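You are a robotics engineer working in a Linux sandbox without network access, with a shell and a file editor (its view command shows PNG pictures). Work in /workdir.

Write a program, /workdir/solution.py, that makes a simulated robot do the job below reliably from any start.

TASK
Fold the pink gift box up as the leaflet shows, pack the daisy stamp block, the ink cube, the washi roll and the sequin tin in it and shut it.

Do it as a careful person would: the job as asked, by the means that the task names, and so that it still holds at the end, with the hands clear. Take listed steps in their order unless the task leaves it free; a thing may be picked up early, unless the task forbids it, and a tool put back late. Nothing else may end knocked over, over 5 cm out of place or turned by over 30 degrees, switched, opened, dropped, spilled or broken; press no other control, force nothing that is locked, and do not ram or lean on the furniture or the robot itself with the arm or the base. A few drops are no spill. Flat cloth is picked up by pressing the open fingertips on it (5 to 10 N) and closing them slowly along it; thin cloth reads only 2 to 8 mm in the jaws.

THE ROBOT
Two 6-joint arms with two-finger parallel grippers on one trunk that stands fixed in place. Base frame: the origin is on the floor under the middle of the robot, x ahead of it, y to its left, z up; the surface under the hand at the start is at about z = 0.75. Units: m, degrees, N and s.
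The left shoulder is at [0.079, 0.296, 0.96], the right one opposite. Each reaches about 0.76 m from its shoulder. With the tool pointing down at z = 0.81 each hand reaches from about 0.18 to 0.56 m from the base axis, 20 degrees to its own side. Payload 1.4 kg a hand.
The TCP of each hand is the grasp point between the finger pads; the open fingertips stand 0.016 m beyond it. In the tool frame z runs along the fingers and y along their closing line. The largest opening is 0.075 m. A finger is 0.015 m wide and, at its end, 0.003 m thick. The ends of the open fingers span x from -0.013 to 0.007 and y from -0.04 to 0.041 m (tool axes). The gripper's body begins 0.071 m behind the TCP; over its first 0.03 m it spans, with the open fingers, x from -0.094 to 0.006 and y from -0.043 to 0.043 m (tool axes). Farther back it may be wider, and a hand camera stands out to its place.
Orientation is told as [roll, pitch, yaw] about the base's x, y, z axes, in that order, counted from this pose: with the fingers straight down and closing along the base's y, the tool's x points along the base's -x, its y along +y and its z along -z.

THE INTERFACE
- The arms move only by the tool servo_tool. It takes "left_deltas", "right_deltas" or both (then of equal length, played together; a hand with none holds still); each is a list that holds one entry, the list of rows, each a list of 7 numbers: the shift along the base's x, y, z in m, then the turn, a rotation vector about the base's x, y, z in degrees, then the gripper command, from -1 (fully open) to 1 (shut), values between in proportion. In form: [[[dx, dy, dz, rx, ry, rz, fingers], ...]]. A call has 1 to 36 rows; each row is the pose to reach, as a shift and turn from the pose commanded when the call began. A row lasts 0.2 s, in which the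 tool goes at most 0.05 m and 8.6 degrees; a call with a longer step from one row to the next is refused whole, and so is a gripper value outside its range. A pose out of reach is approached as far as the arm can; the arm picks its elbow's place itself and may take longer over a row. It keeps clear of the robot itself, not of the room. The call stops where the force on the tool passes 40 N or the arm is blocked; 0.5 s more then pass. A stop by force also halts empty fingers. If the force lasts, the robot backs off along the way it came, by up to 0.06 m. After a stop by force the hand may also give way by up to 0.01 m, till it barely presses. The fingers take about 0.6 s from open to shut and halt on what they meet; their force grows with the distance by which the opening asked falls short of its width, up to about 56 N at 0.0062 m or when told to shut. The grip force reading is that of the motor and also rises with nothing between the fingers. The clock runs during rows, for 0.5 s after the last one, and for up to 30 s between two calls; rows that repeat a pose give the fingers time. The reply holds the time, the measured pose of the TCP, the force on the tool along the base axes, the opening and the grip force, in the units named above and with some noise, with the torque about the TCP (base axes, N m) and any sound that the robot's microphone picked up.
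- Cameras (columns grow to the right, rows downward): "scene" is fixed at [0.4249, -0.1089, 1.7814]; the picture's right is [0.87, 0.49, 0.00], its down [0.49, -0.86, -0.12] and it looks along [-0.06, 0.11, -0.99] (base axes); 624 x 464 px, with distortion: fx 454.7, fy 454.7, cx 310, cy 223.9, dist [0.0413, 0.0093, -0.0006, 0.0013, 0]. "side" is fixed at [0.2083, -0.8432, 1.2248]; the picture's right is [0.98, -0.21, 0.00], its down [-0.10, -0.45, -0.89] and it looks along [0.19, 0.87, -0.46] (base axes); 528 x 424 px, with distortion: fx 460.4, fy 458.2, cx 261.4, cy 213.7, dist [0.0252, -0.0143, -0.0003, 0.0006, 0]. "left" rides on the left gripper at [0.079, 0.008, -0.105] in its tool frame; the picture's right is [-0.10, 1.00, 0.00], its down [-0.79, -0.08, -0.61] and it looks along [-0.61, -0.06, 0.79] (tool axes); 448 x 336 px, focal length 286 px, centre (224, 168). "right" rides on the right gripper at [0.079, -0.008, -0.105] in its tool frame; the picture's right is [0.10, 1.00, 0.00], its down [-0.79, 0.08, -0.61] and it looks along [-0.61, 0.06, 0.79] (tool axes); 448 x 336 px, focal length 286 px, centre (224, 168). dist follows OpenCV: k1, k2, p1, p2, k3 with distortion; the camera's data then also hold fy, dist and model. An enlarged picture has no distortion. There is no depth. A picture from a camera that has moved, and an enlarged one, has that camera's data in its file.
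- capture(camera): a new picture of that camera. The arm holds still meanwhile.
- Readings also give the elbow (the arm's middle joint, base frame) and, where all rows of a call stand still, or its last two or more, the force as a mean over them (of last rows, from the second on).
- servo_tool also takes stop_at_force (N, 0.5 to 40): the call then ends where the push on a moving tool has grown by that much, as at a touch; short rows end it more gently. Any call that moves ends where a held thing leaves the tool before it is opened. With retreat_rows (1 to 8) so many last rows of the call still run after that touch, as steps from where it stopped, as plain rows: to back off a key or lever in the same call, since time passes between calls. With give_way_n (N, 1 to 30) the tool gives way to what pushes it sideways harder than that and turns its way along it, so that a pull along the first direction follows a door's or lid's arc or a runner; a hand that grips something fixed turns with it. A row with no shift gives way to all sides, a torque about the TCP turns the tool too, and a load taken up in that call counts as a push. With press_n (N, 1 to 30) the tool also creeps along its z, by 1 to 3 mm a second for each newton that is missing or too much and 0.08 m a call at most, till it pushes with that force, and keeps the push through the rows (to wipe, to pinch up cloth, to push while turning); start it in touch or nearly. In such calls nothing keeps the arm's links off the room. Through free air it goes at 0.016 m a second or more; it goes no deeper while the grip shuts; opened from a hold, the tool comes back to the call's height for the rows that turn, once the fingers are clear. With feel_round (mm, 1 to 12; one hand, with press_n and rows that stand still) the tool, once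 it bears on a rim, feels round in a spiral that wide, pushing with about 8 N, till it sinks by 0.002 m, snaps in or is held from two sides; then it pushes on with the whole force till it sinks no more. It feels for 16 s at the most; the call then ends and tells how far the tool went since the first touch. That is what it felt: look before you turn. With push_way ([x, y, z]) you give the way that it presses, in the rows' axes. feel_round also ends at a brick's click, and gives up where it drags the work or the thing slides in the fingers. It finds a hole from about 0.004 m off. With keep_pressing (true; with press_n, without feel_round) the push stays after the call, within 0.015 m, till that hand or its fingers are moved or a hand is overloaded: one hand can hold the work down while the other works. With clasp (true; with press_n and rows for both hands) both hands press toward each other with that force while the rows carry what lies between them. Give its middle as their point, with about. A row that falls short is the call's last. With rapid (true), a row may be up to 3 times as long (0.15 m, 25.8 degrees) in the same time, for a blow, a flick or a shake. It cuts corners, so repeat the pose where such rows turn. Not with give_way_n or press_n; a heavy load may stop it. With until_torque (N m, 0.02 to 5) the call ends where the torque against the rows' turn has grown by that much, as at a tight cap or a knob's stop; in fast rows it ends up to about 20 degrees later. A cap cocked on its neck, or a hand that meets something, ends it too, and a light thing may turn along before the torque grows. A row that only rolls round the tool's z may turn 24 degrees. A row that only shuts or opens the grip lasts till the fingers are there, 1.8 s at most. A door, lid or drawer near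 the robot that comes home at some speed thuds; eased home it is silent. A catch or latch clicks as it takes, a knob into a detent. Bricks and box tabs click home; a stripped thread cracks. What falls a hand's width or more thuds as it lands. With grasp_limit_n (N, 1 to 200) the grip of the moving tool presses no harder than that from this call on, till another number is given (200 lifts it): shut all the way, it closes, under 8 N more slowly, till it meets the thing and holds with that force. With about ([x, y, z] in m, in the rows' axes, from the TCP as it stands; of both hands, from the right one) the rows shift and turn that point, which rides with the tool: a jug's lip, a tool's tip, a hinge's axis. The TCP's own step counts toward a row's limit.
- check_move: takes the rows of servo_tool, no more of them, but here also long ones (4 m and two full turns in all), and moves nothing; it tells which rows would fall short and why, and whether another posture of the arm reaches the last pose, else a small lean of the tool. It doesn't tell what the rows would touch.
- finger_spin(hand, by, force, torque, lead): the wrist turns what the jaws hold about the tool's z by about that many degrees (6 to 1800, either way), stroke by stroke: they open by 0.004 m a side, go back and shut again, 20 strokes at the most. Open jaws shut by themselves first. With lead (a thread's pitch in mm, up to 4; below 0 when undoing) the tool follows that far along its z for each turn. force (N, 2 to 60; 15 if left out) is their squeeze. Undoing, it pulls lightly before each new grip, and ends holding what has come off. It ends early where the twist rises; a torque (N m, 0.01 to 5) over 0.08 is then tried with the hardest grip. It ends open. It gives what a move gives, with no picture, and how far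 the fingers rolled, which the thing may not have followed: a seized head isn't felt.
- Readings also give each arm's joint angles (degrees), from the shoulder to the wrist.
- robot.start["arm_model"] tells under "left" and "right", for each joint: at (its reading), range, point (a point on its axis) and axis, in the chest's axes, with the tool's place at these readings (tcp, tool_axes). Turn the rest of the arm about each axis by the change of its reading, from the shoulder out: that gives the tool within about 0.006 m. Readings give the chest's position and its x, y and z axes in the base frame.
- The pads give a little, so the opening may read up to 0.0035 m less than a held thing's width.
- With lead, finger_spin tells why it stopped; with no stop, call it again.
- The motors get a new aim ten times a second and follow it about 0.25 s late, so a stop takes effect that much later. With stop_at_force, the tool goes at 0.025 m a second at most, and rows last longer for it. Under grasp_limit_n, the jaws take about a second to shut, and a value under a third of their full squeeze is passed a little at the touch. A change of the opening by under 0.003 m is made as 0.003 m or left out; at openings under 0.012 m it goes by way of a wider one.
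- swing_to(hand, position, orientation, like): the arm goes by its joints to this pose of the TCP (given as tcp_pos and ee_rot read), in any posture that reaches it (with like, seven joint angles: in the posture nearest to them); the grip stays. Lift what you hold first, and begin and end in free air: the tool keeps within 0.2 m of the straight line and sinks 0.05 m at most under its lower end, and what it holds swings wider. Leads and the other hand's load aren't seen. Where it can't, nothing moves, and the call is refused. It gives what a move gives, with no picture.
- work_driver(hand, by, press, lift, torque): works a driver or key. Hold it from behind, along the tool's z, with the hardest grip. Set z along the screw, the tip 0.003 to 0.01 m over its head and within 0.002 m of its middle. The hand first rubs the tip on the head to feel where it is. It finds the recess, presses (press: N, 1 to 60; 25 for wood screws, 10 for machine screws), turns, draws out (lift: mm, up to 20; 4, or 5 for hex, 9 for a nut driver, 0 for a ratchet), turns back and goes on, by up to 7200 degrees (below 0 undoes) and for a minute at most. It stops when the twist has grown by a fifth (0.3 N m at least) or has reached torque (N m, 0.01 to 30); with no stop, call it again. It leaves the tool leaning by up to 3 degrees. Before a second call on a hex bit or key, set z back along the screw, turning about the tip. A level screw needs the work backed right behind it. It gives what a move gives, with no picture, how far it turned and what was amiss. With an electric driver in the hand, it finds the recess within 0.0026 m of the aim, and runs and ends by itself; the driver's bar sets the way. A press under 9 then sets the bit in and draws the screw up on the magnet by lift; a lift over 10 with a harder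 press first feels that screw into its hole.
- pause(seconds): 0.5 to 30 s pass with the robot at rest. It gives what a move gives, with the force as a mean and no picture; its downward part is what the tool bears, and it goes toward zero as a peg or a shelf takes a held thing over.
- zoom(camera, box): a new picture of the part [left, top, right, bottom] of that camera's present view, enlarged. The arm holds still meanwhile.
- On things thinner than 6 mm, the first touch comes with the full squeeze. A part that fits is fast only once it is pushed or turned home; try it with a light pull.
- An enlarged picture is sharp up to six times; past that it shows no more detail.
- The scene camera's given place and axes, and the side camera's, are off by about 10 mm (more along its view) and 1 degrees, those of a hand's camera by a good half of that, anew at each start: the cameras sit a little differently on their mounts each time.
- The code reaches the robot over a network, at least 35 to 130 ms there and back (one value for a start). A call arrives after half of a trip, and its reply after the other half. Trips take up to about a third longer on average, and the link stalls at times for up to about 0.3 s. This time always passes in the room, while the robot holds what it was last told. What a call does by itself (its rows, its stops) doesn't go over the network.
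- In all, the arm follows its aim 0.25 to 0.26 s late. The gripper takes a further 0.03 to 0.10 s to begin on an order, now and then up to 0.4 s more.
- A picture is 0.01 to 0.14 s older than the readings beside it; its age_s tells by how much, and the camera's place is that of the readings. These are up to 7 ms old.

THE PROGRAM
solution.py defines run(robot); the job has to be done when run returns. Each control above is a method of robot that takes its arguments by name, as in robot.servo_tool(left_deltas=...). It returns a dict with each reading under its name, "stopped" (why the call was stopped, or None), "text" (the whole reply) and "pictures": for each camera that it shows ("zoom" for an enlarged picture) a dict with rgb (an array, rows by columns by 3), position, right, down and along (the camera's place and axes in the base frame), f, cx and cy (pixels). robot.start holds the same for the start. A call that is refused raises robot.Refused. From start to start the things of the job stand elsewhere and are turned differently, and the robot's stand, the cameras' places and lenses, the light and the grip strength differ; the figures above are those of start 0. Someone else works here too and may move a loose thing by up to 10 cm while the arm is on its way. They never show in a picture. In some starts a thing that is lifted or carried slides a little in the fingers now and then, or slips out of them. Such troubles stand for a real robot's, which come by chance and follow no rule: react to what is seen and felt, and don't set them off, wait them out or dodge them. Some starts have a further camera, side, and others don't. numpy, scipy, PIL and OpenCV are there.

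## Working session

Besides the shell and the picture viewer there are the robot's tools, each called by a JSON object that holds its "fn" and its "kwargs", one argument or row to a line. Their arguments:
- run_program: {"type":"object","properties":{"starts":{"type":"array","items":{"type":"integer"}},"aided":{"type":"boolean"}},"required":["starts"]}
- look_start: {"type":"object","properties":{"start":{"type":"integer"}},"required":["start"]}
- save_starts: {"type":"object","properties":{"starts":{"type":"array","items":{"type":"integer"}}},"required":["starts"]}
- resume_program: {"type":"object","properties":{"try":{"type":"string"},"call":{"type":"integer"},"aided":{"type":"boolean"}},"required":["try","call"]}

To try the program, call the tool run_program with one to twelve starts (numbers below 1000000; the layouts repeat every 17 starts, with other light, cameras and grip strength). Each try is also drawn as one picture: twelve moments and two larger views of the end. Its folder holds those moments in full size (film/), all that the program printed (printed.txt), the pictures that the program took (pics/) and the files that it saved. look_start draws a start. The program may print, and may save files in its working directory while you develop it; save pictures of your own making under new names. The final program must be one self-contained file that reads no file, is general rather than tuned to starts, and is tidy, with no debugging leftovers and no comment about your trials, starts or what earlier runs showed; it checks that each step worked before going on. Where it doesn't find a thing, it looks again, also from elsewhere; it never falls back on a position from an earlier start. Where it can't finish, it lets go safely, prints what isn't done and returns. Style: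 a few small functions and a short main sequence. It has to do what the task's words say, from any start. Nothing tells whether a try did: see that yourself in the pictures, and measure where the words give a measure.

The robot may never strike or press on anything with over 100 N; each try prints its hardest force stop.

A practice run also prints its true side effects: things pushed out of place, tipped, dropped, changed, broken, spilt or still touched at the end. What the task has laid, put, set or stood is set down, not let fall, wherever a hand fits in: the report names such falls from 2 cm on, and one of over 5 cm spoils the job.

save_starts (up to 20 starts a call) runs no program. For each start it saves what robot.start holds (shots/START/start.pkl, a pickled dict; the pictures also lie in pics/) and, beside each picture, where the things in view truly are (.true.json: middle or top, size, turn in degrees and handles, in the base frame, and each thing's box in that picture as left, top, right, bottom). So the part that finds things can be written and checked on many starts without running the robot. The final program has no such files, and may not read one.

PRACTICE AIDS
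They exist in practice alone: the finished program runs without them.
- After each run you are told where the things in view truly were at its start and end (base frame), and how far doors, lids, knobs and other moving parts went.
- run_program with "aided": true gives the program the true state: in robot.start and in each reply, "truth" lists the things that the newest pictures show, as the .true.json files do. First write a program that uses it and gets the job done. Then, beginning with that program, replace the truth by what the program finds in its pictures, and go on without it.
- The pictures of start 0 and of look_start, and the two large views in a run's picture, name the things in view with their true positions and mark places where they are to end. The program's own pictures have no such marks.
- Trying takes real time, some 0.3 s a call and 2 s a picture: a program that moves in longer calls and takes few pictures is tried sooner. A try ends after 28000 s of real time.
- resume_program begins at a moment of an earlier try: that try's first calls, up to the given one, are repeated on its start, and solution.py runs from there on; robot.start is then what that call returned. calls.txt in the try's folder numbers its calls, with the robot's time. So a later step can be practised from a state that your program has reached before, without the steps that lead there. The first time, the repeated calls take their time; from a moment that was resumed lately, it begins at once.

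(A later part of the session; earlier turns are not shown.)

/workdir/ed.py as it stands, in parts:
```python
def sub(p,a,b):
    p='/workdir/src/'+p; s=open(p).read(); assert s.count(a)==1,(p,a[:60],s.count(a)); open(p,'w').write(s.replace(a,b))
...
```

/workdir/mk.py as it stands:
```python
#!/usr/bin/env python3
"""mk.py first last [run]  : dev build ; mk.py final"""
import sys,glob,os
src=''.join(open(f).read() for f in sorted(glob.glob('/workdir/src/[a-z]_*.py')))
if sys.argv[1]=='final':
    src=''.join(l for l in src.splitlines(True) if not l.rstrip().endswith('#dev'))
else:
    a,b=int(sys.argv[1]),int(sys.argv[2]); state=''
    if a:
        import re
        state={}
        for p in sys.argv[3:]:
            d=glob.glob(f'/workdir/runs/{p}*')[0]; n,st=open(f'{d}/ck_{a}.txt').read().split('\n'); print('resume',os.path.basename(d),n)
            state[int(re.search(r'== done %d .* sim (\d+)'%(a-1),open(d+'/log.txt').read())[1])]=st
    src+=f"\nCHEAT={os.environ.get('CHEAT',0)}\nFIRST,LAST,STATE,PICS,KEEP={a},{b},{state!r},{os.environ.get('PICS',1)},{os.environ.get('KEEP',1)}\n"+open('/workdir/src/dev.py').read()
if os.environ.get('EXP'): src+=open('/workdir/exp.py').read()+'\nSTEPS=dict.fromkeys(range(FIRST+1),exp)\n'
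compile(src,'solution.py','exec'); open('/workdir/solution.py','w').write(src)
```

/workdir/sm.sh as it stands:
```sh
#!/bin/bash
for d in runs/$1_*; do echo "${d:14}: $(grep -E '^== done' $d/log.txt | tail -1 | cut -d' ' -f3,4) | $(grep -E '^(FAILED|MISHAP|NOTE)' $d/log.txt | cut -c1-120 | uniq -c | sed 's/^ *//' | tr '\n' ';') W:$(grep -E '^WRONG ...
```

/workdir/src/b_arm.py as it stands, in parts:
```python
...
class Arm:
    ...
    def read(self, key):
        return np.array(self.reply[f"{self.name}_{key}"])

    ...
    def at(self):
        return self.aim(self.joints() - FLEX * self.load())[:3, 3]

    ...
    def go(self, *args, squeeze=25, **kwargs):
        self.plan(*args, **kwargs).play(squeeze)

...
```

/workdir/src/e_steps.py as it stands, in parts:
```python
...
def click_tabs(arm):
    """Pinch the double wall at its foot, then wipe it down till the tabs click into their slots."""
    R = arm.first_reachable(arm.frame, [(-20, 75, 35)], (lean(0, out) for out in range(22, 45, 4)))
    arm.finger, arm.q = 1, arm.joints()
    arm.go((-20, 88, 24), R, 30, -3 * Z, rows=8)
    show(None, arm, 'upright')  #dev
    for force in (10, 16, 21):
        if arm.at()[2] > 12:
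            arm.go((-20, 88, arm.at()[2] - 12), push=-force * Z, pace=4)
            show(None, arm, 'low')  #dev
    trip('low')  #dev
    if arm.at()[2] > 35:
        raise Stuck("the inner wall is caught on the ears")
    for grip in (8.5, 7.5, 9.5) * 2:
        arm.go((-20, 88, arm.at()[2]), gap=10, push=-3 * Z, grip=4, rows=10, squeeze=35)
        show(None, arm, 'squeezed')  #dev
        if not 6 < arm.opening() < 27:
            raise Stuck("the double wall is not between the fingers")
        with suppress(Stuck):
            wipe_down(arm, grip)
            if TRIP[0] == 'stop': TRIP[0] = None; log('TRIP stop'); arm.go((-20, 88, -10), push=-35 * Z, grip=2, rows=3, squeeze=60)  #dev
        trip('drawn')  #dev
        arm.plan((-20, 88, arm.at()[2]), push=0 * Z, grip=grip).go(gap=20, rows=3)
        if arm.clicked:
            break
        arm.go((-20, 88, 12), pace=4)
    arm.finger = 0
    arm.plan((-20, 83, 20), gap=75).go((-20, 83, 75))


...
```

```bash
cd /workdir && ./sm.sh 141; for s in 180 130 185 176; do echo == $s; sed -n '/TRIP/,$p' runs/141_start$s/log.txt | cut -c1-170 | grep -v "elsewhere" | head -30; done
```

```text
130: 3 fold_front | 1 MISHAP the front wall did not lock |  test ['roll_over', 'trip']; W:
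167: 3 fold_front | 1 MISHAP the front wall did not lock |  test ['click_tabs', 'trip']; W:
173: 3 fold_front | 1 MISHAP the front wall did not lock |  test ['click_tabs', 'trip']; W:
174: 3 fold_front | 1 MISHAP the front wall did not lock |  test ['roll_over', 'trip']; W:
175: 3 fold_front | 1 MISHAP the front wall did not lock |  test ['click_tabs', 'trip']; W:
176: 3 fold_front | 1 MISHAP the front wall did not lock |  test ['click_tabs', 'trip'];1 MISHAP the front wall did not lock |  the left arm was held up ['click_tabs', 'go', 'play']; W:
177: 3 fold_front | 1 MISHAP the near side would not stand up |  the right arm was held up ['lay_over', 'play'];1 MISHAP the front wall did not lock |  test ['click_tabs', 'trip']; W:
178: 3 fold_front | 1 MISHAP the front wall did not lock |  test ['click_tabs', 'trip']; W:
180: 3 fold_front | 1 MISHAP the front wall did not lock |  test ['roll_over', 'trip']; W:
185: 3 fold_front | 1 MISHAP the front wall did not lock |  test ['roll_over', 'trip']; W:
== 180
TRIP 181
MISHAP the front wall did not lock |  test ['roll_over', 'trip']
  look#23 [ 377. -220.] -9.9 sc 152 off [0 0 1 0 0] front 54(?) top 35(?) inner 11(?) #cam 
hold r [-28 -36   7] e [-8  3  2] F [ 0 -3 32] Ty-0.3 o2/0 box [0 0 0 0 0] ffe:89 fs:86 front:52 inner:3 nfe:88 ns:86 top:45
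again l [-19  89  32] e [ 1  0 -1] F [0 5 1] Ty-0.0 o52/1 box [0 0 0 0 0] ffe:93 front:90 inner:4 nfe:93 top:55
('A', 149, [0, -5, 0]) l [-19  89  32] e [ 1  0 -1] F [-3  7  2] Ty0.1 o48/2 box [0 0 0 0 0] top:57
('A', 181, [-1, -5, 0]) l [-18  87  36] e [ 2 -1  3] F [-1  8  2] Ty-0.0 o43/2 box [0 0 0 0 0] ffe:95 fs:87 inner:11 nfe:95 ns:87 top:74
('A', 213, [-1, -6, -4]) l [-17  87  39] e [ 3 -2  7] F [-1 10  7] Ty0.0 o35/3 box [0 0 0 0 0] fs:89 inner:25 ns:89 top:83
upright l [-16  84  38] e [ 4 -4 14] F [-3  3  7] Ty0.0 o30/3 box [0 0 0 0 0] ffe:94 fs:90 inner:23 nfe:94 ns:90 top:97
low l [-16  84  39] e [ 4 -4 13] F [0 2 7] Ty-0.0 o30/1 box [0 0 0 0 0] top:98
low l [-19  84  29] e [ 1 -4  1] F [ 2 -1  8] Ty-0.1 o30/1 box [0 0 0 0 0] ffe:93 inner:42 nfe:93
low l [-29  85   4] e [ -9  -3 -13] F [ 0  0 23] Ty-0.0 o29/0 box [0 0 0 0 0] ffe:91 inner:58 nfe:91
squeezed l [-26  83   6] e [-6 -5  2] F [-1  0  4] Ty-0.1 o18/27 box [0 0 0 0 0] ffe:90 fs:88 front:89 inner:90 nfe:90 ns:88 top:78
gripped l [-26  89  11] e [ -6   1 -19] F [ 4 -4 -5] Ty0.1 o9/8 box [0 0 0 0 0] front:90 inner:109 top:71
squeezed l [-20  88  12] e [0 0 1] F [ 2 -3  2] Ty0.1 o9/36 box [0 0 0 0 0] 
gripped l [-16  88  38] e [4 0 8] F [ 3 -2  3] Ty0.1 o9/11 box [0 0 0 0 0] top:69
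drawn l [-16  86  36] e [ 4 -2 12] F [-1  0 15] Ty-0.1 o9/12 box [0 0 0 0 0] 
drawn l [-16  84  34] e [ 4 -4 15] F [-2  1 20] Ty-0.1 o10/14 box [0 0 0 0 0] 
drawn l [-16  85  22] e [ 4 -3  8] F [ 0  1 23] Ty-0.2 o10/15 box [0 0 0 0 0] 
drawn l [-17  85  11] e [ 3 -3  1] F [-1  0 25] Ty-0.2 o10/17 box [0 0 0 0 0] 
squeezed l [-18  87  12] e [ 2 -1  1] F [ 3 -3  4] Ty0.3 o9/33 box [0 0 0 0 0] top:71
gripped l [-16  88  38] e [4 0 8] F [ 2 -3  2] Ty0.0 o10/2 box [0 0 0 0 0] top:70
drawn l [-17  86  22] e [ 3 -2 -2] F [0 0 9] Ty-0.0 o10/6 box [0 0 0 0 0] 
drawn l [-19  86   8] e [  1  -2 -11] F [ 1 -1 13] Ty-0.1 o11/7 box [0 0 0 0 0] 
squeezed l [-20  88   7] e [ 0  0 -2] F [ 2 -3  1] Ty-0.0 o8/37 box [0 0 0 0 0] top:71
gripped l [-16  87  38] e [ 4 -1  8] F [ 1 -3  3] Ty0.0 o10/8 box [0 0 0 0 0] ffe:90 inner:105 nfe:90 top:69
drawn l [-16  85  34] e [ 4 -3 10] F [-1  0 15] Ty-0.1 o10/10 box [0 0 0 0 0] 
drawn l [-15  84  31] e [ 5 -4 12] F [-1  1 18] Ty-0.1 o10/11 box [0 0 0 0 0] inner:106
drawn l [-16  84  25] e [ 4 -4 11] F [-1  2 25] Ty-0.1 o11/15 box [0 0 0 0 0] 
drawn l [-17  84  14] e [ 3 -4  4] F [-1  0 26] Ty-0.1 o11/17 box [0 0 0 0 0] 
== 130
TRIP 213
MISHAP the front wall did not lock |  test ['roll_over', 'trip']
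  look#22 [ 397. -230.] -11.8 sc 192 off [-1 -1  1  1  0] front 53(?) top 64(?) inner 12(?) #cam 
hold r [-22 -37   4] e [-3  2  0] F [ 0 -1 29] Ty0.0 o2/0 box [ 0 -1  0  1  0] ffe:89 fs:84 front:52 inner:21 nfe:89 ns:86 top:56
again l [-17  91  32] e [3 3 0] F [0 5 2] Ty-0.0 o52/1 box [ 0 -1  0  1  0] ffe:91 front:87
('A', 149, [0, -5, 0]) l [-17  89  33] e [3 1 1] F [-2  7  2] Ty0.1 o49/1 box [ 0 -1  0  1  0] ffe:96 front:91 nfe:93 top:54
('A', 181, [-2, -6, 0]) l [-17  90  33] e [3 1 1] F [0 8 0] Ty-0.0 o42/3 box [-1 -1  0  1  0] ffe:97 fs:86 inner:28 nfe:95 top:67
TEXT ['stopped in row 2 (left hand): the held thing left the tool; the commanded pose is now the measured one']
('A', 213, [-2, -7, -1]) l [-19  90  34] e [1 2 2] F [ 0 10  4] Ty-0.0 o33/4 box [-1 -1  0  1  0] ffe:94 fs:89 inner:33 nfe:94 ns:89 top:87
TEXT ['stopped in row 8 (left hand): the held thing left the tool; the commanded pose is now the measured one']
TEXT ['stopped in row 1 (left hand): the held thing left the tool; the commanded pose is now the measured one']
TEXT ['stopped in row 8 (left hand): the held thing left the tool; the commanded pose is now the measured one']
TEXT ['stopped in row 8 (left hand): the held thing left the tool; the commanded pose is now the measured one']
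TEXT ['stopped in row 7 (left hand): the held thing left the tool; the commanded pose is now the measured one']
upright l [-17  87  21] e [ 3 -1 -3] F [-2  3  4] Ty-0.1 o30/2 box [-1 -1  0  1  0] ffe:90 fs:90 inner:48 nfe:90 ns:90 top:98
TEXT ['stopped in row 4 (left hand): the held thing left the tool; the commanded pose is now the measured one']
low l [-20  87   6] e [ 0 -1 -3] F [-1  2 18] Ty0.0 o30/2 box [-1 -1  0  1  0] inner:56
squeezed l [-19  87   6] e [ 1 -1  0] F [ 1 -1  7] Ty-0.0 o13/26 box [ 0 -1  0  1  0] fs:88 front:90 inner:104 ns:88 top:70
gripped l [-20  90  26] e [ 0  2 -4] F [ 2 -3  4] Ty0.1 o9/20 box [ 0 -1  0  1  0] inner:111 top:69
drawn l [-19  89  26] e [1 1 2] F [-3  3 16] Ty-0.1 o9/19 box [ 0 -1  0  1  0] 
TEXT ['heard: click, click']
drawn l [-19  90  24] e [1 2 5] F [-3  1 23] Ty-0.3 o9/21 box [ 0 -1  0  1  0] inner:101 top:80
  look#23 [ 397. -230.] -11.8 sc 181 off [0 0 1 1 0] front 90(?) top 82(79.5) inner 97(?) #cam 
== done 3 fold_front call 406 sim 926 real 918
== 185
TRIP 181
MISHAP the front wall did not lock |  test ['roll_over', 'trip']
  look#23 [ 383. -223.] -11.4 sc 153 off [ 0 -1  1  0  0] front 53(?) top 32(?) inner 13(?) #cam 
hold r [-27 -37   6] e [-6  2  0] F [ 0 -2 30] Ty-0.1 o3/0 box [ 0 -1  0  0  0] ffe:88 front:52 inner:5 nfe:88 ns:84 top:40
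again l [-19  88  33] e [1 0 1] F [-2  6  1] Ty-0.0 o52/1 box [ 0 -1  0  0  0] ffe:93 front:91 inner:6 nfe:94 top:48
('A', 149, [0, -5, 0]) l [-19  88  33] e [ 1 -1  1] F [-2  7  3] Ty0.1 o49/2 box [ 0 -1  0  0  0] ffe:96 top:50
('A', 181, [0, -5, -1]) l [-19  87  38] e [ 1 -1  5] F [-2  9  4] Ty-0.0 o43/2 box [ 0 -1  0  0  0] ffe:102 inner:15 nfe:99 top:65
('A', 213, [1, -7, -7]) l [-20  88  40] e [ 0 -1  8] F [-5 11 10] Ty0.0 o35/4 box [ 0 -1  0  0  0] ffe:98 fs:87 inner:46 nfe:97 ns:86 top:63
upright l [-17  87  31] e [ 3 -1  7] F [-2  2  6] Ty-0.0 o30/2 box [ 0 -1  0  0  0] ffe:91 fs:89 front:89 nfe:91 ns:89 top:91
low l [-21  87   6] e [ -1  -1 -13] F [ 0  2 11] Ty0.0 o30/0 box [ 0 -1  0  0  0] inner:57 top:97
squeezed l [-20  88   7] e [0 0 0] F [ 3 -4  3] Ty0.3 o9/38 box [ 0 -1  0  0  0] ffe:90 inner:110 nfe:90 top:70
gripped l [-16  88  39] e [4 0 9] F [ 2 -3  3] Ty-0.1 o10/8 box [ 0 -1  0  0  0] fs:88 inner:106 ns:88 top:70
drawn l [-15  87  37] e [ 5 -1 13] F [-1  1 14] Ty-0.0 o10/10 box [ 0 -1  0  0  0] 
drawn l [-15  87  19] e [ 5 -1  0] F [ 0  1 15] Ty-0.1 o10/13 box [ 0 -1  0  0  0] inner:108
drawn l [-16  87   7] e [ 4 -1 -7] F [-1  2 19] Ty-0.2 o10/13 box [ 0 -1  0  0  0] 
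squeezed l [-17  88   8] e [3 0 1] F [ 4 -3  4] Ty0.2 o9/36 box [ 0 -1  0  0  0] inner:110
gripped l [-15  88  40] e [ 5  0 10] F [ 2 -2  2] Ty-0.1 o9/9 box [ 0 -1  0  0  0] inner:108
drawn l [-14  88  38] e [ 6  0 14] F [-1  0 15] Ty-0.1 o10/12 box [ 0 -1  0  0  0] 
drawn l [-13  87  29] e [ 7 -1 10] F [ 0  1 18] Ty-0.1 o10/15 box [ 0 -1  0  0  0] inner:109
drawn l [-14  88  13] e [ 6  0 -1] F [ 1 -1 20] Ty-0.2 o10/13 box [ 0 -1  0  0  0] inner:107 top:73
squeezed l [-19  88   7] e [1 0 0] F [ 2 -2  1] Ty-0.0 o9/40 box [ 0 -1  0  0  0] inner:103 top:78
gripped l [-16  89  39] e [4 1 9] F [ 3 -2  3] Ty-0.0 o10/4 box [ 0 -1  0  0  0] inner:102
TEXT ['heard: click, click']
drawn l [-21  88  10] e [ -1   0 -14] F [ 1 -1  4] Ty-0.1 o10/3 box [ 0 -1  0  0  0] inner:100 top:81
  look#24 [ 383. -224.] -11.5 sc 142 off [0 0 0 0 0] front 87(?) top 83(?) inner 97(?) #cam 
== done 3 fold_front call 405 sim 955 real 958
== 176
TRIP low
MISHAP the front wall did not lock |  test ['click_tabs', 'trip']
  look#22 [ 382. -215.] -12.1 sc 160 off [0 0 0 0 0] front 54(?) top 59(?) inner 55(?) #cam 
hold r [-27 -36   6] e [-5  3  1] F [ 0 -2 31] Ty-0.1 o3/0 box [0 0 0 0 0] ffe:87 fs:86 front:52 inner:30 nfe:89 ns:87 top:57
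again l [-20  91  28] e [ 0  2 -4] F [0 5 0] Ty-0.0 o53/1 box [0 0 0 0 0] ffe:89 front:82
('A', 149, [0, -5, 1]) l [-20  89  29] e [ 0  0 -3] F [-1  6  0] Ty-0.0 o47/2 box [0 0 0 0 0] ffe:91 front:88
('A', 181, [-1, -4, 1]) l [-21  87  33] e [-1 -2  0] F [-1  6 -2] Ty-0.0 o42/2 box [0 0 0 0 0] ffe:94 front:91 inner:32 nfe:92 top:62
('A', 213, [-1, -4, 1]) l [-22  86  34] e [-2 -2  1] F [-3  7  0] Ty-0.0 o34/2 box [0 0 0 0 0] fs:88 inner:42 nfe:93 ns:88 top:80
upright l [-21  85  24] e [-1 -3  0] F [-2  2  3] Ty0.0 o30/0 box [0 0 0 0 0] ffe:90 fs:90 front:88 inner:49 nfe:90 ns:90 top:96
TEXT ['stopped in row 3 (left hand): the force on the tool passed its limit at 40 N (the readings are from after the stop); the commanded pose is now the measured one']
MISHAP the front wall did not lock |  the left arm was held up ['click_tabs', 'go', 'play']
  look#23 [ 377. -205.] -10.4 sc 220 off [0 0 1 0 0] front 54(?) top 64(?) inner 23(?) #cam 
hold r [-25 -36   7] e [-4  2  1] F [ 0 -2 30] Ty-0.1 o4/0 box [0 0 0 0 0] ffe:87 fs:86 front:52 inner:32 ns:87 top:57
again l [-18  90  28] e [ 2  1 -4] F [0 4 0] Ty-0.0 o53/2 box [0 0 0 0 0] ffe:89 front:86
('A', 149, [-1, -4, 1]) l [-18  89  29] e [ 2  0 -3] F [-1  6  1] Ty0.0 o48/1 box [0 0 0 0 0] ffe:92 front:89
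('A', 181, [-2, -4, 1]) l [-21  87  32] e [-1 -1  0] F [-1  6  0] Ty-0.0 o43/2 box [0 0 0 0 0] ffe:94 front:91 inner:33 nfe:92 top:61
('A', 213, [-1, -4, 0]) l [-22  87  33] e [-2 -1  1] F [-3  6  2] Ty0.0 o33/3 box [0 0 0 0 0] fs:88 inner:43 nfe:93 ns:88 top:79
upright l [-20  86  25] e [ 0 -2  1] F [-2  3  3] Ty0.0 o30/1 box [0 0 0 0 0] ffe:91 fs:90 front:89 inner:50 nfe:91 ns:90 top:94
low l [-22  85   6] e [-2 -3 -7] F [ 1 -1 14] Ty-0.0 o30/0 box [0 0 0 0 0] ffe:90 inner:58 nfe:90 top:96
squeezed l [-21  87   7] e [-1 -1  0] F [ 2 -3  3] Ty-0.0 o8/35 box [0 0 0 0 0] fs:88 front:90 inner:109 ns:88 top:71
TEXT ['heard: click, click']
gripped l [-16  88  38] e [4 0 8] F [ 2 -3  3] Ty-0.0 o9/28 box [0 0 0 0 0] inner:99 top:80
  look#24 [ 377. -205.] -10.5 sc 191 off [0 1 1 0 0] front 80(?) top 52(?) inner 52(?) #cam 
== done 3 fold_front call 422 sim 989 real 962
```

```bash
cd /workdir && python3 - <<'EOF'
exec(open('/workdir/ed.py').read())
sub('e_steps.py','''        if arm.at()[2] > 12:
            arm.go((-20, 88, arm.at()[2] - 12), push=-force * Z, pace=4)
''','''        if arm.at()[2] > 12:
            with suppress(Stuck):
                arm.go((-20, 88, arm.at()[2] - 12), push=-force * Z, pace=4)
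''')
EOF
for d in runs/141_*; do echo -n "$(sed -n '/TRIP/,$p' $d/log.txt | grep -c squeezed) "; done; echo
```

```text
1 0 1 1 1 1 1 0 5 3 
```

```bash
cd /workdir && cat src/a_geom.py src/c_box.py | grep -v '#dev$'
```

```text
"""Fold the pink gift box, pack the four craft things in it and shut it.

Lengths are in mm, angles in degrees, forces in N. The world frame is the robot's
base frame lifted to the table top.
"""
import re
from contextlib import suppress
from itertools import cycle

import cv2
import numpy as np
from numpy.linalg import inv, norm
from scipy.optimize import least_squares
from scipy.spatial.distance import cdist
from scipy.spatial.transform import Rotation

X, Y, Z = np.eye(3)
DOWN = np.diag([-1.0, 1.0, -1.0])


class Stuck(Exception):
    """A step cannot be carried out."""


# ---------------------------------------------------------------- geometry

def world(metres):
    return np.array(metres) * 1000 - 750 * Z


def turn(axis, degrees):
    return cv2.Rodrigues(np.asarray(axis, float) * np.radians(degrees))[0]


def rotvec(R):
    return np.degrees(Rotation.from_matrix(R).as_rotvec())


def yaw_of(T):
    return np.degrees(np.arctan2(T[1, 0], T[0, 0]))


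def pose(at=(0, 0, 0), R=np.eye(3)):
    T = np.eye(4)
    T[:3, :3], T[:3, 3] = R, at
    return T


def about(point, axis, degrees):
    R = turn(axis, degrees)
    return pose(point - R @ point, R)


def nudge(x):
    return pose(x[:3], turn(x[3:], 1))


def between(A, B):
    """Shift and rotation vector that lead from pose A to pose B."""
    return np.r_[B[:3, 3] - A[:3, 3], rotvec(B[:3, :3] @ A[:3, :3].T)]


def advance(A, step):
    return pose(A[:3, 3] + step[:3], turn(step[3:], 1) @ A[:3, :3])


def apply(T, points):
    return np.asarray(points, float) @ T[:3, :3].T + T[:3, 3]


def sin(degrees):
    return np.sin(np.radians(degrees))


def cos(degrees):
    return np.cos(np.radians(degrees))


def stated_pose(picture):
    axes = np.c_[picture["right"], picture["down"], picture["along"]]
    return pose(world(picture["position"]), Rotation.from_matrix(axes).as_matrix())


# ---------------------------------------------------------------- the box
# In the box's frame x points to the side that is far from the robot, y to the front wall.

def mirrored(half):
    return half + [(-x, y) for x, y in half[::-1]]


def cut_pattern():
    """Each panel's parent, the way it sticks out, its crease's place that way, its outline."""
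    panels = {
        "base": (None, Y, 0, mirrored([(96.5, -86.5), (96.5, 86.5)])),
        "front": ("base", Y, 86.5, mirrored([(97.7, 86.5), (97.7, 134.7)])),
        "top": ("front", Y, 134.7, mirrored([(93.5, 134.7), (93.5, 141.3)])),
        "inner": ("top", Y, 141.3, mirrored([(93.5, 141.3), (91, 186.5), (70, 186.5),
                                             (70, 189.3), (36, 189.3), (36, 186.5)])),
        "back": ("base", -Y, 86.5, mirrored([(96.5, -134.7), (96.5, -86.5)])),
        "lid": ("back", -Y, 134.7, mirrored([(92.3, -297.5), (92.3, -134.7)])),
        "flap": ("lid", -Y, 297.5, mirrored([(76, -336.5), (87.5, -297.5)])),
    }
    for s, which in ((1, "far"), (-1, "near")):
        side = f"{which} side"
        for name, parent, out, crease, outline in (
                ("side", "base", s * X, 96.5, [(96.5, -83.3), (144.5, -83.3), (144.5, 83.3), (96.5, 83.3)]),
                ("front ear", side, Y, 83.3,
                 [(99.5, 83.3), (142.6, 83.3), (142.6, 122), (133, 142.3), (99.5, 142.3)]),
                ("back ear", side, -Y, 83.3,
                 [(99.5, -138.3), (133, -138.3), (142.6, -119), (142.6, -83.3), (99.5, -83.3)]),
                ("wing", "lid", s * X, 92.3, [(92.3, -290), (132, -274.5), (132, -184), (125, -170),
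                                              (116, -156), (105, -145.5), (92.3, -140)])):
            panels[f"{which} {name}"] = (parent, out, crease, [(s * x, y) for x, y in outline][::s])
    return panels


PANELS = cut_pattern()
SLOTS = [[(a, 77.5), (a, 81.7), (b, 81.7), (b, 77.5)] for a, b in ((35, 71.2), (-71.2, -35))]
HALF_CARD = 1.5


def inside(outline, points):
    a = np.array(outline)
    d, y = np.roll(a, -1, 0) - a, points[:, 1, None] - a[:, 1]
    crossed = ((y < 0) != (y < d[:, 1])) & (points[:, 0, None] < a[:, 0] + y * d[:, 0] / (d[:, 1] + 1e-9))
    return crossed.sum(1) % 2 == 1


def rim_points():
    """Points round all panels: place, outward normal, panel number, whether the edge is cut, and face.

    Face 1 is the one that a camera sees; cut edges have a rim on the other face, -1, as well.
    """
    outlines = [panel[3] for panel in PANELS.values()]
    found = []
    for number, outline in [*enumerate(outlines), *((0, slot) for slot in SLOTS)]:
        corners = np.c_[outline, np.zeros(len(outline))]
        for a, edge in zip(corners, np.roll(corners, -1, 0) - corners):
            n, normal = int(norm(edge) / 4), np.cross(edge, Z) / norm(edge)
            found += [(a + edge * (k + 0.5) / n, normal, number, face) for k in range(n) for face in (1, -1)]
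    points, normals, numbers, faces = map(np.array, zip(*found))
    cut = sum(inside(outline, points + 0.2 * normals).astype(int) for outline in outlines + SLOTS) != 1
    return (column[cut | (faces > 0)] for column in (points, normals, numbers, cut, faces))


RIM, RIM_NORMAL, RIM_PANEL, RIM_CUT, RIM_FACE = rim_points()


def panel_poses(place, angles):
    poses = {None: place @ pose(HALF_CARD * Z)}
    for name, (parent, out, crease, _) in PANELS.items():
        poses[name] = poses[parent] @ about(crease * out, np.cross(out, Z), angles[name])
    return np.array([poses[name] for name in PANELS])
```

```bash
cd /workdir && ./mk.py final && grep -nE "truth|#dev|open\(|CHEAT|log\(|show\(|traceback|trip\(|TRIP" solution.py; awk 'length>120' solution.py | wc -l; python3 -m pyflakes solution.py 2>&1 | head; cp solution.py solution_final_v5.py; rm -rf src_final_v5; cp -r src src_final_v5; diff solution_final_v4.py solution.py | head -170
```

```text
766:    logs = np.log(cv2.GaussianBlur(np.float32(view.rgb), (0, 0), 0.8) + 8)
805:    shade = np.log(from_above(view, np.float32(view.rgb[..., 1]), 0) + 10)[:, abs(GRID[0, :, 1] - y) < 350]
0
python3.13: No module named pyflakes
273c273,274
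<         self.command, self.clicked = poses[done], self.clicked or "click" in text
---
>         self.command = poses[done]
>         self.clicked = self.other.clicked = self.clicked or "click" in text
1196,1206c1197,1199
< def raise_front_again(arm, first):
<     """Push a front wall upright that has sprung back with its inner wall already folded over."""
<     def outside(front):
<         return FRONT_HINGE + 36 * toward(front) + 2 * toward(front - 90)
< 
<     arm.travel(arm.other.frame, outside(first) + 45 * Y, lean(52), 38, 1)
<     arm.settle()
<     for front in np.linspace(first, 90, 6):
<         arm.plan(outside(front), pace=6)
<     arm.go(push=-3 * Y)
<     arm.finger = -1
---
> def on_inner_wall(over):
>     """Where a fingertip bears on the inner wall, which points in that direction from the upright front wall."""
>     return FRONT_HINGE + 48.2 * Z + 6.6 * toward(min(over, 185)) + 28 * toward(over) + 3 * toward(over - 90)
1209c1202
< def roll_over(arm, first):
---
> def roll_over(arm):
1212,1214c1205,1206
<     for over in range(first, 214, 8):
<         at = FRONT_HINGE + 48.2 * Z + 6.6 * toward(min(over, 185)) + 28 * toward(over) + 3 * toward(over - 90)
<         tilt = np.interp(over, (115, 150, 185, 213), (50, 45, 33, 18))
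---
>     for over in range(133, 214, 8):
>         at, tilt = on_inner_wall(over), np.interp(over, (115, 150, 185, 213), (50, 45, 33, 18))
1221a1214,1239
> def roll_over_again(arm, first):
>     """Hold a front wall that has sprung back upright with one finger, and roll its inner wall down with the other."""
>     def outside(front):
>         return FRONT_HINGE + 31 * toward(front) + 2 * toward(front - 90)
> 
>     arm.travel(arm.other.frame, outside(first) + 45 * Y, lean(52), 52, 1)
>     arm.settle()
>     for front in np.linspace(first, 90, 6):
>         arm.plan(outside(front), pace=6)
>     arm.go(push=-5 * Y)
>     for over in range(149, 214, 8):
>         _, y, z = on_inner_wall(over) - outside(90)
>         arm.follow(outside(90), lean(np.degrees(np.arctan2(z, -y))), np.hypot(y, z), 0, (-1.5, -8, -8), (1.5, -4, 1))
> 
> 
> def wipe_down(arm, grip):
>     """Take the double wall lightly by its top and wipe it down, harder and harder."""
>     arm.plan(gap=16, grip=16, rows=3).go((-20, 88, 30), push=4 * Z, pace=5)
>     if arm.at()[2] < 25:
>         arm.go(push=7 * Z)
>     arm.go(gap=10, push=0 * Z, grip=grip, rows=5)
>     for force in (8, 13, 18, 22):
>         if not arm.clicked and arm.at()[2] > 15:
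>             arm.go((-20, 88, 32 - force), push=-force * Z, grip=grip, rows=3)
> 
> 
1225c1243
<     arm.finger, arm.q, arm.clicked = 1, arm.joints(), False
---
>     arm.finger, arm.q = 1, arm.joints()
1229c1247,1248
<             arm.go((-20, 88, arm.at()[2] - 12), push=-force * Z, pace=4)
---
>             with suppress(Stuck):
>                 arm.go((-20, 88, arm.at()[2] - 12), push=-force * Z, pace=4)
1234c1253
<         if arm.opening() < 6:
---
>         if not 6 < arm.opening() < 27:
1236,1242c1255,1256
<         arm.plan(gap=16, grip=16, rows=3).go((-20, 88, 30), push=4 * Z, pace=5)
<         if arm.at()[2] < 25:
<             arm.go(push=7 * Z)
<         arm.go(gap=10, push=0 * Z, grip=grip, rows=5)
<         for force in (8, 13, 18, 22):
<             if not arm.clicked and arm.at()[2] > 15:
<                 arm.go((-20, 88, 32 - force), push=-force * Z, grip=grip, rows=3)
---
>         with suppress(Stuck):
>             wipe_down(arm, grip)
1262,1263c1276,1277
<         front, inner = bench.angles["front"], bench.angles["inner"]
<         return front > 60 if bench.left.clicked else min(front, inner) > 80
---
>         """A wall may also stand because it is wedged; only the click tells that its tabs are home."""
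>         return bench.left.clicked and bench.angles["front"] > 60
1268,1270c1282,1286
<         sprung = bench.angles["front"] > 30 and bench.angles["top"] + bench.angles["inner"] > 45
<         (raise_front_again if sprung else raise_front)(bench.left, max(0, bench.angles["front"]))
<         roll_over(bench.left, 149 if sprung else 133)
---
>         if bench.angles["front"] > 30 and bench.angles["top"] + bench.angles["inner"] > 45:
>             roll_over_again(bench.left, bench.angles["front"])
>         else:
>             raise_front(bench.left, max(0, bench.angles["front"]))
>             roll_over(bench.left)
1543c1559
<         bench.robot.pause(seconds=15)
---
>         bench.robot.pause(seconds=30)
```

{"fn": "run_program", "kwargs": {
  "starts": [186,187,188,189,190,191,192,193,194,195,196,197]
}}

```text
start 186: the program ran to its end; ended at 1681 s after 681 calls; force stops 0; side effects: none; picture: runs/142_start186/film.png
truly, at the start (base frame, m): pink gift box middle [0.498, -0.231, 0.751], turned 172.0 degrees; daisy stamp block middle [0.487, 0.063, 0.768], turned 151.0 degrees; pink gift box inside top [0.497, -0.232, 0.753], turned 172.0 degrees; ink cube middle [0.42, 0.106, 0.768], turned 141.0 degrees; washi roll middle [0.536, 0.139, 0.768], turned -33.0 degrees; sequin tin middle [0.468, 0.182, 0.767], turned 157.0 degrees; pink gift box right front ear middle [0.393, -0.104, 0.751], turned to -0.0 degrees (shut 90.0, open 0.0); pink gift box right side middle [0.378, -0.215, 0.751], turned to 0.0 degrees (shut 90.0, open 0.0); pink gift box right back ear middle [0.364, -0.324, 0.751], turned to 0.0 degrees (shut 90.0, open 0.0); pink gift box front wall middle [0.512, -0.121, 0.751], turned to -0.0 degrees (shut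 90.0, open 0.0); pink gift box wall top middle [0.516, -0.094, 0.751], turned to -0.0 degrees (shut 90.0, open 0.0); pink gift box inner wall middle [0.519, -0.067, 0.751], turned to 0.0 degrees (shut 90.0, open 0.0); pink gift box back wall middle [0.483, -0.341, 0.751], turned to -0.0 degrees (shut 90.0, open 0.0); pink gift box right lid wing middle [0.359, -0.434, 0.751], turned to 0.0 degrees (shut 90.0, open 0.0); order board middle [0.478, 0.122, 0.754], turned 147.0 degrees; pink gift box left front ear middle [0.632, -0.135, 0.751], turned to -0.0 degrees (shut 90.0, open 0.0)
truly, at the end (base frame, m): pink gift box middle [0.396, -0.138, 0.751], turned -178.0 degrees; daisy stamp block middle [0.356, -0.172, 0.763], turned 107.0 degrees; pink gift box inside top [0.396, -0.14, 0.753], turned -178.0 degrees; ink cube middle [0.436, -0.168, 0.763], turned 107.0 degrees; washi roll middle [0.355, -0.11, 0.763], turned -92.0 degrees; sequin tin middle [0.433, -0.113, 0.762], turned 124.0 degrees; pink gift box right back ear middle [0.329, -0.224, 0.776], turned to 89.4 degrees (shut 90.0, open 0.0); pink gift box back wall middle [0.399, -0.226, 0.776], turned to 87.7 degrees (shut 90.0, open 0.0); pink gift box left back ear middle [0.468, -0.22, 0.776], turned to 89.4 degrees (shut 90.0, open 0.0); pink gift box right lid wing middle [0.306, -0.146, 0.778], turned to 94.8 degrees (shut 90.0, open 0.0); pink gift box right side middle [0.299, -0.141, 0.776], turned to 89.6 degrees (shut 90.0, open 0.0)
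truly, parts that move: pink gift box right front ear turns from 90 (shut) to 0 (open) degrees: -0 at the start, -23.4 to 147.7 on the way, 89.6 at the end; pink gift box right side turns from 90 (shut) to 0 (open) degrees: 0 at the start, 0 to 144.4 on the way, 89.6 at the end; pink gift box right back ear turns from 90 (shut) to 0 (open) degrees: 0 at the start, -23.3 to 149.6 on the way, 89.4 at the end; pink gift box front wall turns from 90 (shut) to 0 (open) degrees: -0 at the start, -0.1 to 90.7 on the way, 89.4 at the end; pink gift box wall top turns from 90 (shut) to 0 (open) degrees: -0 at the start, -0 to 98.5 on the way, 93.4 at the end; pink gift box inner wall turns from 90 (shut) to 0 (open) degrees: 0 at the start, -1.2 to 110.2 on the way, 85.7 at the end; pink gift box back wall turns from 90 (shut) to 0 (open) degrees: -0 at the start, -0.3 to 90.5 on the way, 87.7 at the end; pink gift box right lid wing turns from 90 (shut) to 0 (open) degrees: 0 at the start, 0 to 158.9 on the way, 94.8 at the end
The box is folded, packed and shut.

start 187: the program ran to its end; ended at 1694 s after 705 calls; force stops 0; side effects: none; picture: runs/142_start187/film.png
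truly, at the start (base frame, m): pink gift box middle [0.388, -0.09, 0.751], turned 160.0 degrees; daisy stamp block middle [0.505, 0.271, 0.768], turned -105.0 degrees; pink gift box inside top [0.387, -0.091, 0.753], turned 160.0 degrees; ink cube middle [0.478, 0.195, 0.768], turned -115.0 degrees; washi roll middle [0.42, 0.301, 0.768], turned 71.0 degrees; sequin tin middle [0.393, 0.225, 0.767], turned -99.0 degrees; pink gift box right side middle [0.275, -0.047, 0.751], turned to 0.0 degrees (shut 90.0, open 0.0); order board middle [0.449, 0.248, 0.754], turned -109.0 degrees; pink gift box right back ear middle [0.236, -0.151, 0.751], turned to 0.0 degrees (shut 90.0, open 0.0); pink gift box right front ear middle [0.314, 0.058, 0.751], turned to -0.0 degrees (shut 90.0, open 0.0); pink gift box front wall middle [0.426, 0.014, 0.751], turned to -0.0 degrees (shut 90.0, open 0.0); pink gift box back wall middle [0.349, -0.193, 0.751], turned to -0.0 degrees (shut 90.0, open 0.0); pink gift box wall top middle [0.436, 0.04, 0.751], turned to -0.0 degrees (shut 90.0, open 0.0); pink gift box inner wall middle [0.445, 0.065, 0.751], turned to 0.0 degrees (shut 90.0, open 0.0); pink gift box right lid wing middle [0.207, -0.257, 0.751], turned to 0.0 degrees (shut 90.0, open 0.0); pink gift box left side middle [0.501, -0.132, 0.751], turned to 0.0 degrees (shut 90.0, open 0.0)
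truly, at the end (base frame, m): pink gift box middle [0.392, -0.137, 0.751], turned -179.0 degrees; daisy stamp block middle [0.352, -0.168, 0.763], turned -179.0 degrees; pink gift box inside top [0.392, -0.139, 0.753], turned -179.0 degrees; ink cube middle [0.43, -0.163, 0.763], turned -149.0 degrees; washi roll middle [0.351, -0.108, 0.763], turned -3.0 degrees; sequin tin middle [0.432, -0.108, 0.762], turned -157.0 degrees; pink gift box right back ear middle [0.324, -0.221, 0.776], turned to 89.4 degrees (shut 90.0, open 0.0); pink gift box back wall middle [0.394, -0.225, 0.776], turned to 87.3 degrees (shut 90.0, open 0.0); order board middle [0.446, 0.241, 0.754], turned -108.0 degrees; pink gift box left back ear middle [0.463, -0.219, 0.776], turned to 89.4 degrees (shut 90.0, open 0.0); pink gift box right lid wing middle [0.301, -0.142, 0.783], turned to 92.7 degrees (shut 90.0, open 0.0); pink gift box right side middle [0.296, -0.138, 0.776], turned to 89.6 degrees (shut 90.0, open 0.0); pink gift box lid middle [0.392, -0.144, 0.801], turned to 91.5 degrees (shut 90.0, open 0.0)
truly, parts that move: pink gift box right side turns from 90 (shut) to 0 (open) degrees: 0 at the start, 0 to 144.1 on the way, 89.6 at the end; pink gift box right back ear turns from 90 (shut) to 0 (open) degrees: 0 at the start, -22.4 to 150.1 on the way, 89.4 at the end; pink gift box right front ear turns from 90 (shut) to 0 (open) degrees: -0 at the start, -22.5 to 149.6 on the way, 89.6 at the end; pink gift box front wall turns from 90 (shut) to 0 (open) degrees: -0 at the start, -0.1 to 91 on the way, 89.4 at the end; pink gift box back wall turns from 90 (shut) to 0 (open) degrees: -0 at the start, -0.5 to 90.5 on the way, 87.3 at the end; pink gift box wall top turns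 from 90 (shut) to 0 (open) degrees: -0 at the start, -0 to 98.2 on the way, 93.2 at the end; pink gift box inner wall turns from 90 (shut) to 0 (open) degrees: 0 at the start, -0.1 to 107.9 on the way, 85.9 at the end; pink gift box right lid wing turns from 90 (shut) to 0 (open) degrees: 0 at the start, 0 to 155.1 on the way, 92.7 at the end
The box is folded, packed and shut.

start 188: the program ran to its end; ended at 1817 s after 798 calls; force stops 1, the hardest at 40 N; side effects: none; picture: runs/142_start188/film.png
truly, at the start (base frame, m): pink gift box middle [0.393, -0.133, 0.751], turned -165.0 degrees; daisy stamp block middle [0.547, 0.223, 0.768], turned -144.0 degrees; pink gift box inside top [0.393, -0.135, 0.753], turned -165.0 degrees; ink cube middle [0.478, 0.181, 0.768], turned -154.0 degrees; washi roll middle [0.499, 0.299, 0.768], turned 32.0 degrees; sequin tin middle [0.431, 0.258, 0.767], turned -138.0 degrees; pink gift box right front ear middle [0.247, -0.055, 0.751], turned to -0.0 degrees (shut 90.0, open 0.0); pink gift box front wall middle [0.364, -0.026, 0.751], turned to -0.0 degrees (shut 90.0, open 0.0); pink gift box wall top middle [0.357, 0.001, 0.751], turned to -0.0 degrees (shut 90.0, open 0.0); pink gift box inner wall middle [0.35, 0.027, 0.751], turned to 0.0 degrees (shut 90.0, open 0.0); pink gift box right side middle [0.276, -0.164, 0.751], turned to 0.0 degrees (shut 90.0, open 0.0); pink gift box left front ear middle [0.48, 0.007, 0.751], turned to -0.0 degrees (shut 90.0, open 0.0); pink gift box right back ear middle [0.305, -0.27, 0.751], turned to 0.0 degrees (shut 90.0, open 0.0); pink gift box back wall middle [0.421, -0.24, 0.751], turned to -0.0 degrees (shut 90.0, open 0.0); pink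 gift box left side middle [0.509, -0.102, 0.751], turned to 0.0 degrees (shut 90.0, open 0.0); pink gift box left back ear middle [0.537, -0.208, 0.751], turned to 0.0 degrees (shut 90.0, open 0.0)
truly, at the end (base frame, m): pink gift box middle [0.392, -0.135, 0.751], turned -178.0 degrees; daisy stamp block middle [0.354, -0.172, 0.763], turned -177.0 degrees; pink gift box inside top [0.392, -0.137, 0.753], turned -178.0 degrees; ink cube middle [0.432, -0.166, 0.763], turned -148.0 degrees; washi roll middle [0.352, -0.11, 0.763], turned -48.0 degrees; sequin tin middle [0.43, -0.109, 0.762], turned 162.0 degrees; pink gift box right back ear middle [0.325, -0.221, 0.776], turned to 89.4 degrees (shut 90.0, open 0.0); pink gift box back wall middle [0.395, -0.223, 0.776], turned to 87.5 degrees (shut 90.0, open 0.0); pink gift box left back ear middle [0.464, -0.216, 0.776], turned to 89.4 degrees (shut 90.0, open 0.0); order board middle [0.489, 0.24, 0.754], turned -148.0 degrees; pink gift box right lid wing middle [0.301, -0.143, 0.778], turned to 94.2 degrees (shut 90.0, open 0.0); pink gift box right side middle [0.295, -0.139, 0.776], turned to 89.6 degrees (shut 90.0, open 0.0)
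truly, parts that move: pink gift box right front ear turns from 90 (shut) to 0 (open) degrees: -0 at the start, -14.4 to 150.7 on the way, 89.6 at the end; pink gift box front wall turns from 90 (shut) to 0 (open) degrees: -0 at the start, -0.1 to 91.6 on the way, 89.4 at the end; pink gift box wall top turns from 90 (shut) to 0 (open) degrees: -0 at the start, -0 to 97.1 on the way, 87.3 at the end; pink gift box inner wall turns from 90 (shut) to 0 (open) degrees: 0 at the start, -0.9 to 110.8 on the way, 91.9 at the end; pink gift box right side turns from 90 (shut) to 0 (open) degrees: 0 at the start, 0 to 141.4 on the way, 89.6 at the end; pink gift box left front ear turns from 90 (shut) to 0 (open) degrees: -0 at the start, -17.6 to 146.3 on the way, 89.6 at the end; pink gift box right back ear turns from 90 (shut) to 0 (open) degrees: 0 at the start, -14.4 to 148 on the way, 89.4 at the end; pink gift box back wall turns from 90 (shut) to 0 (open) degrees: -0 at the start, -0.4 to 90.5 on the way, 87.5 at the end
The box is folded, packed and shut.

start 189: the program ran to its end; ended at 1577 s after 674 calls; force stops 0; side effects: none; picture: runs/142_start189/film.png
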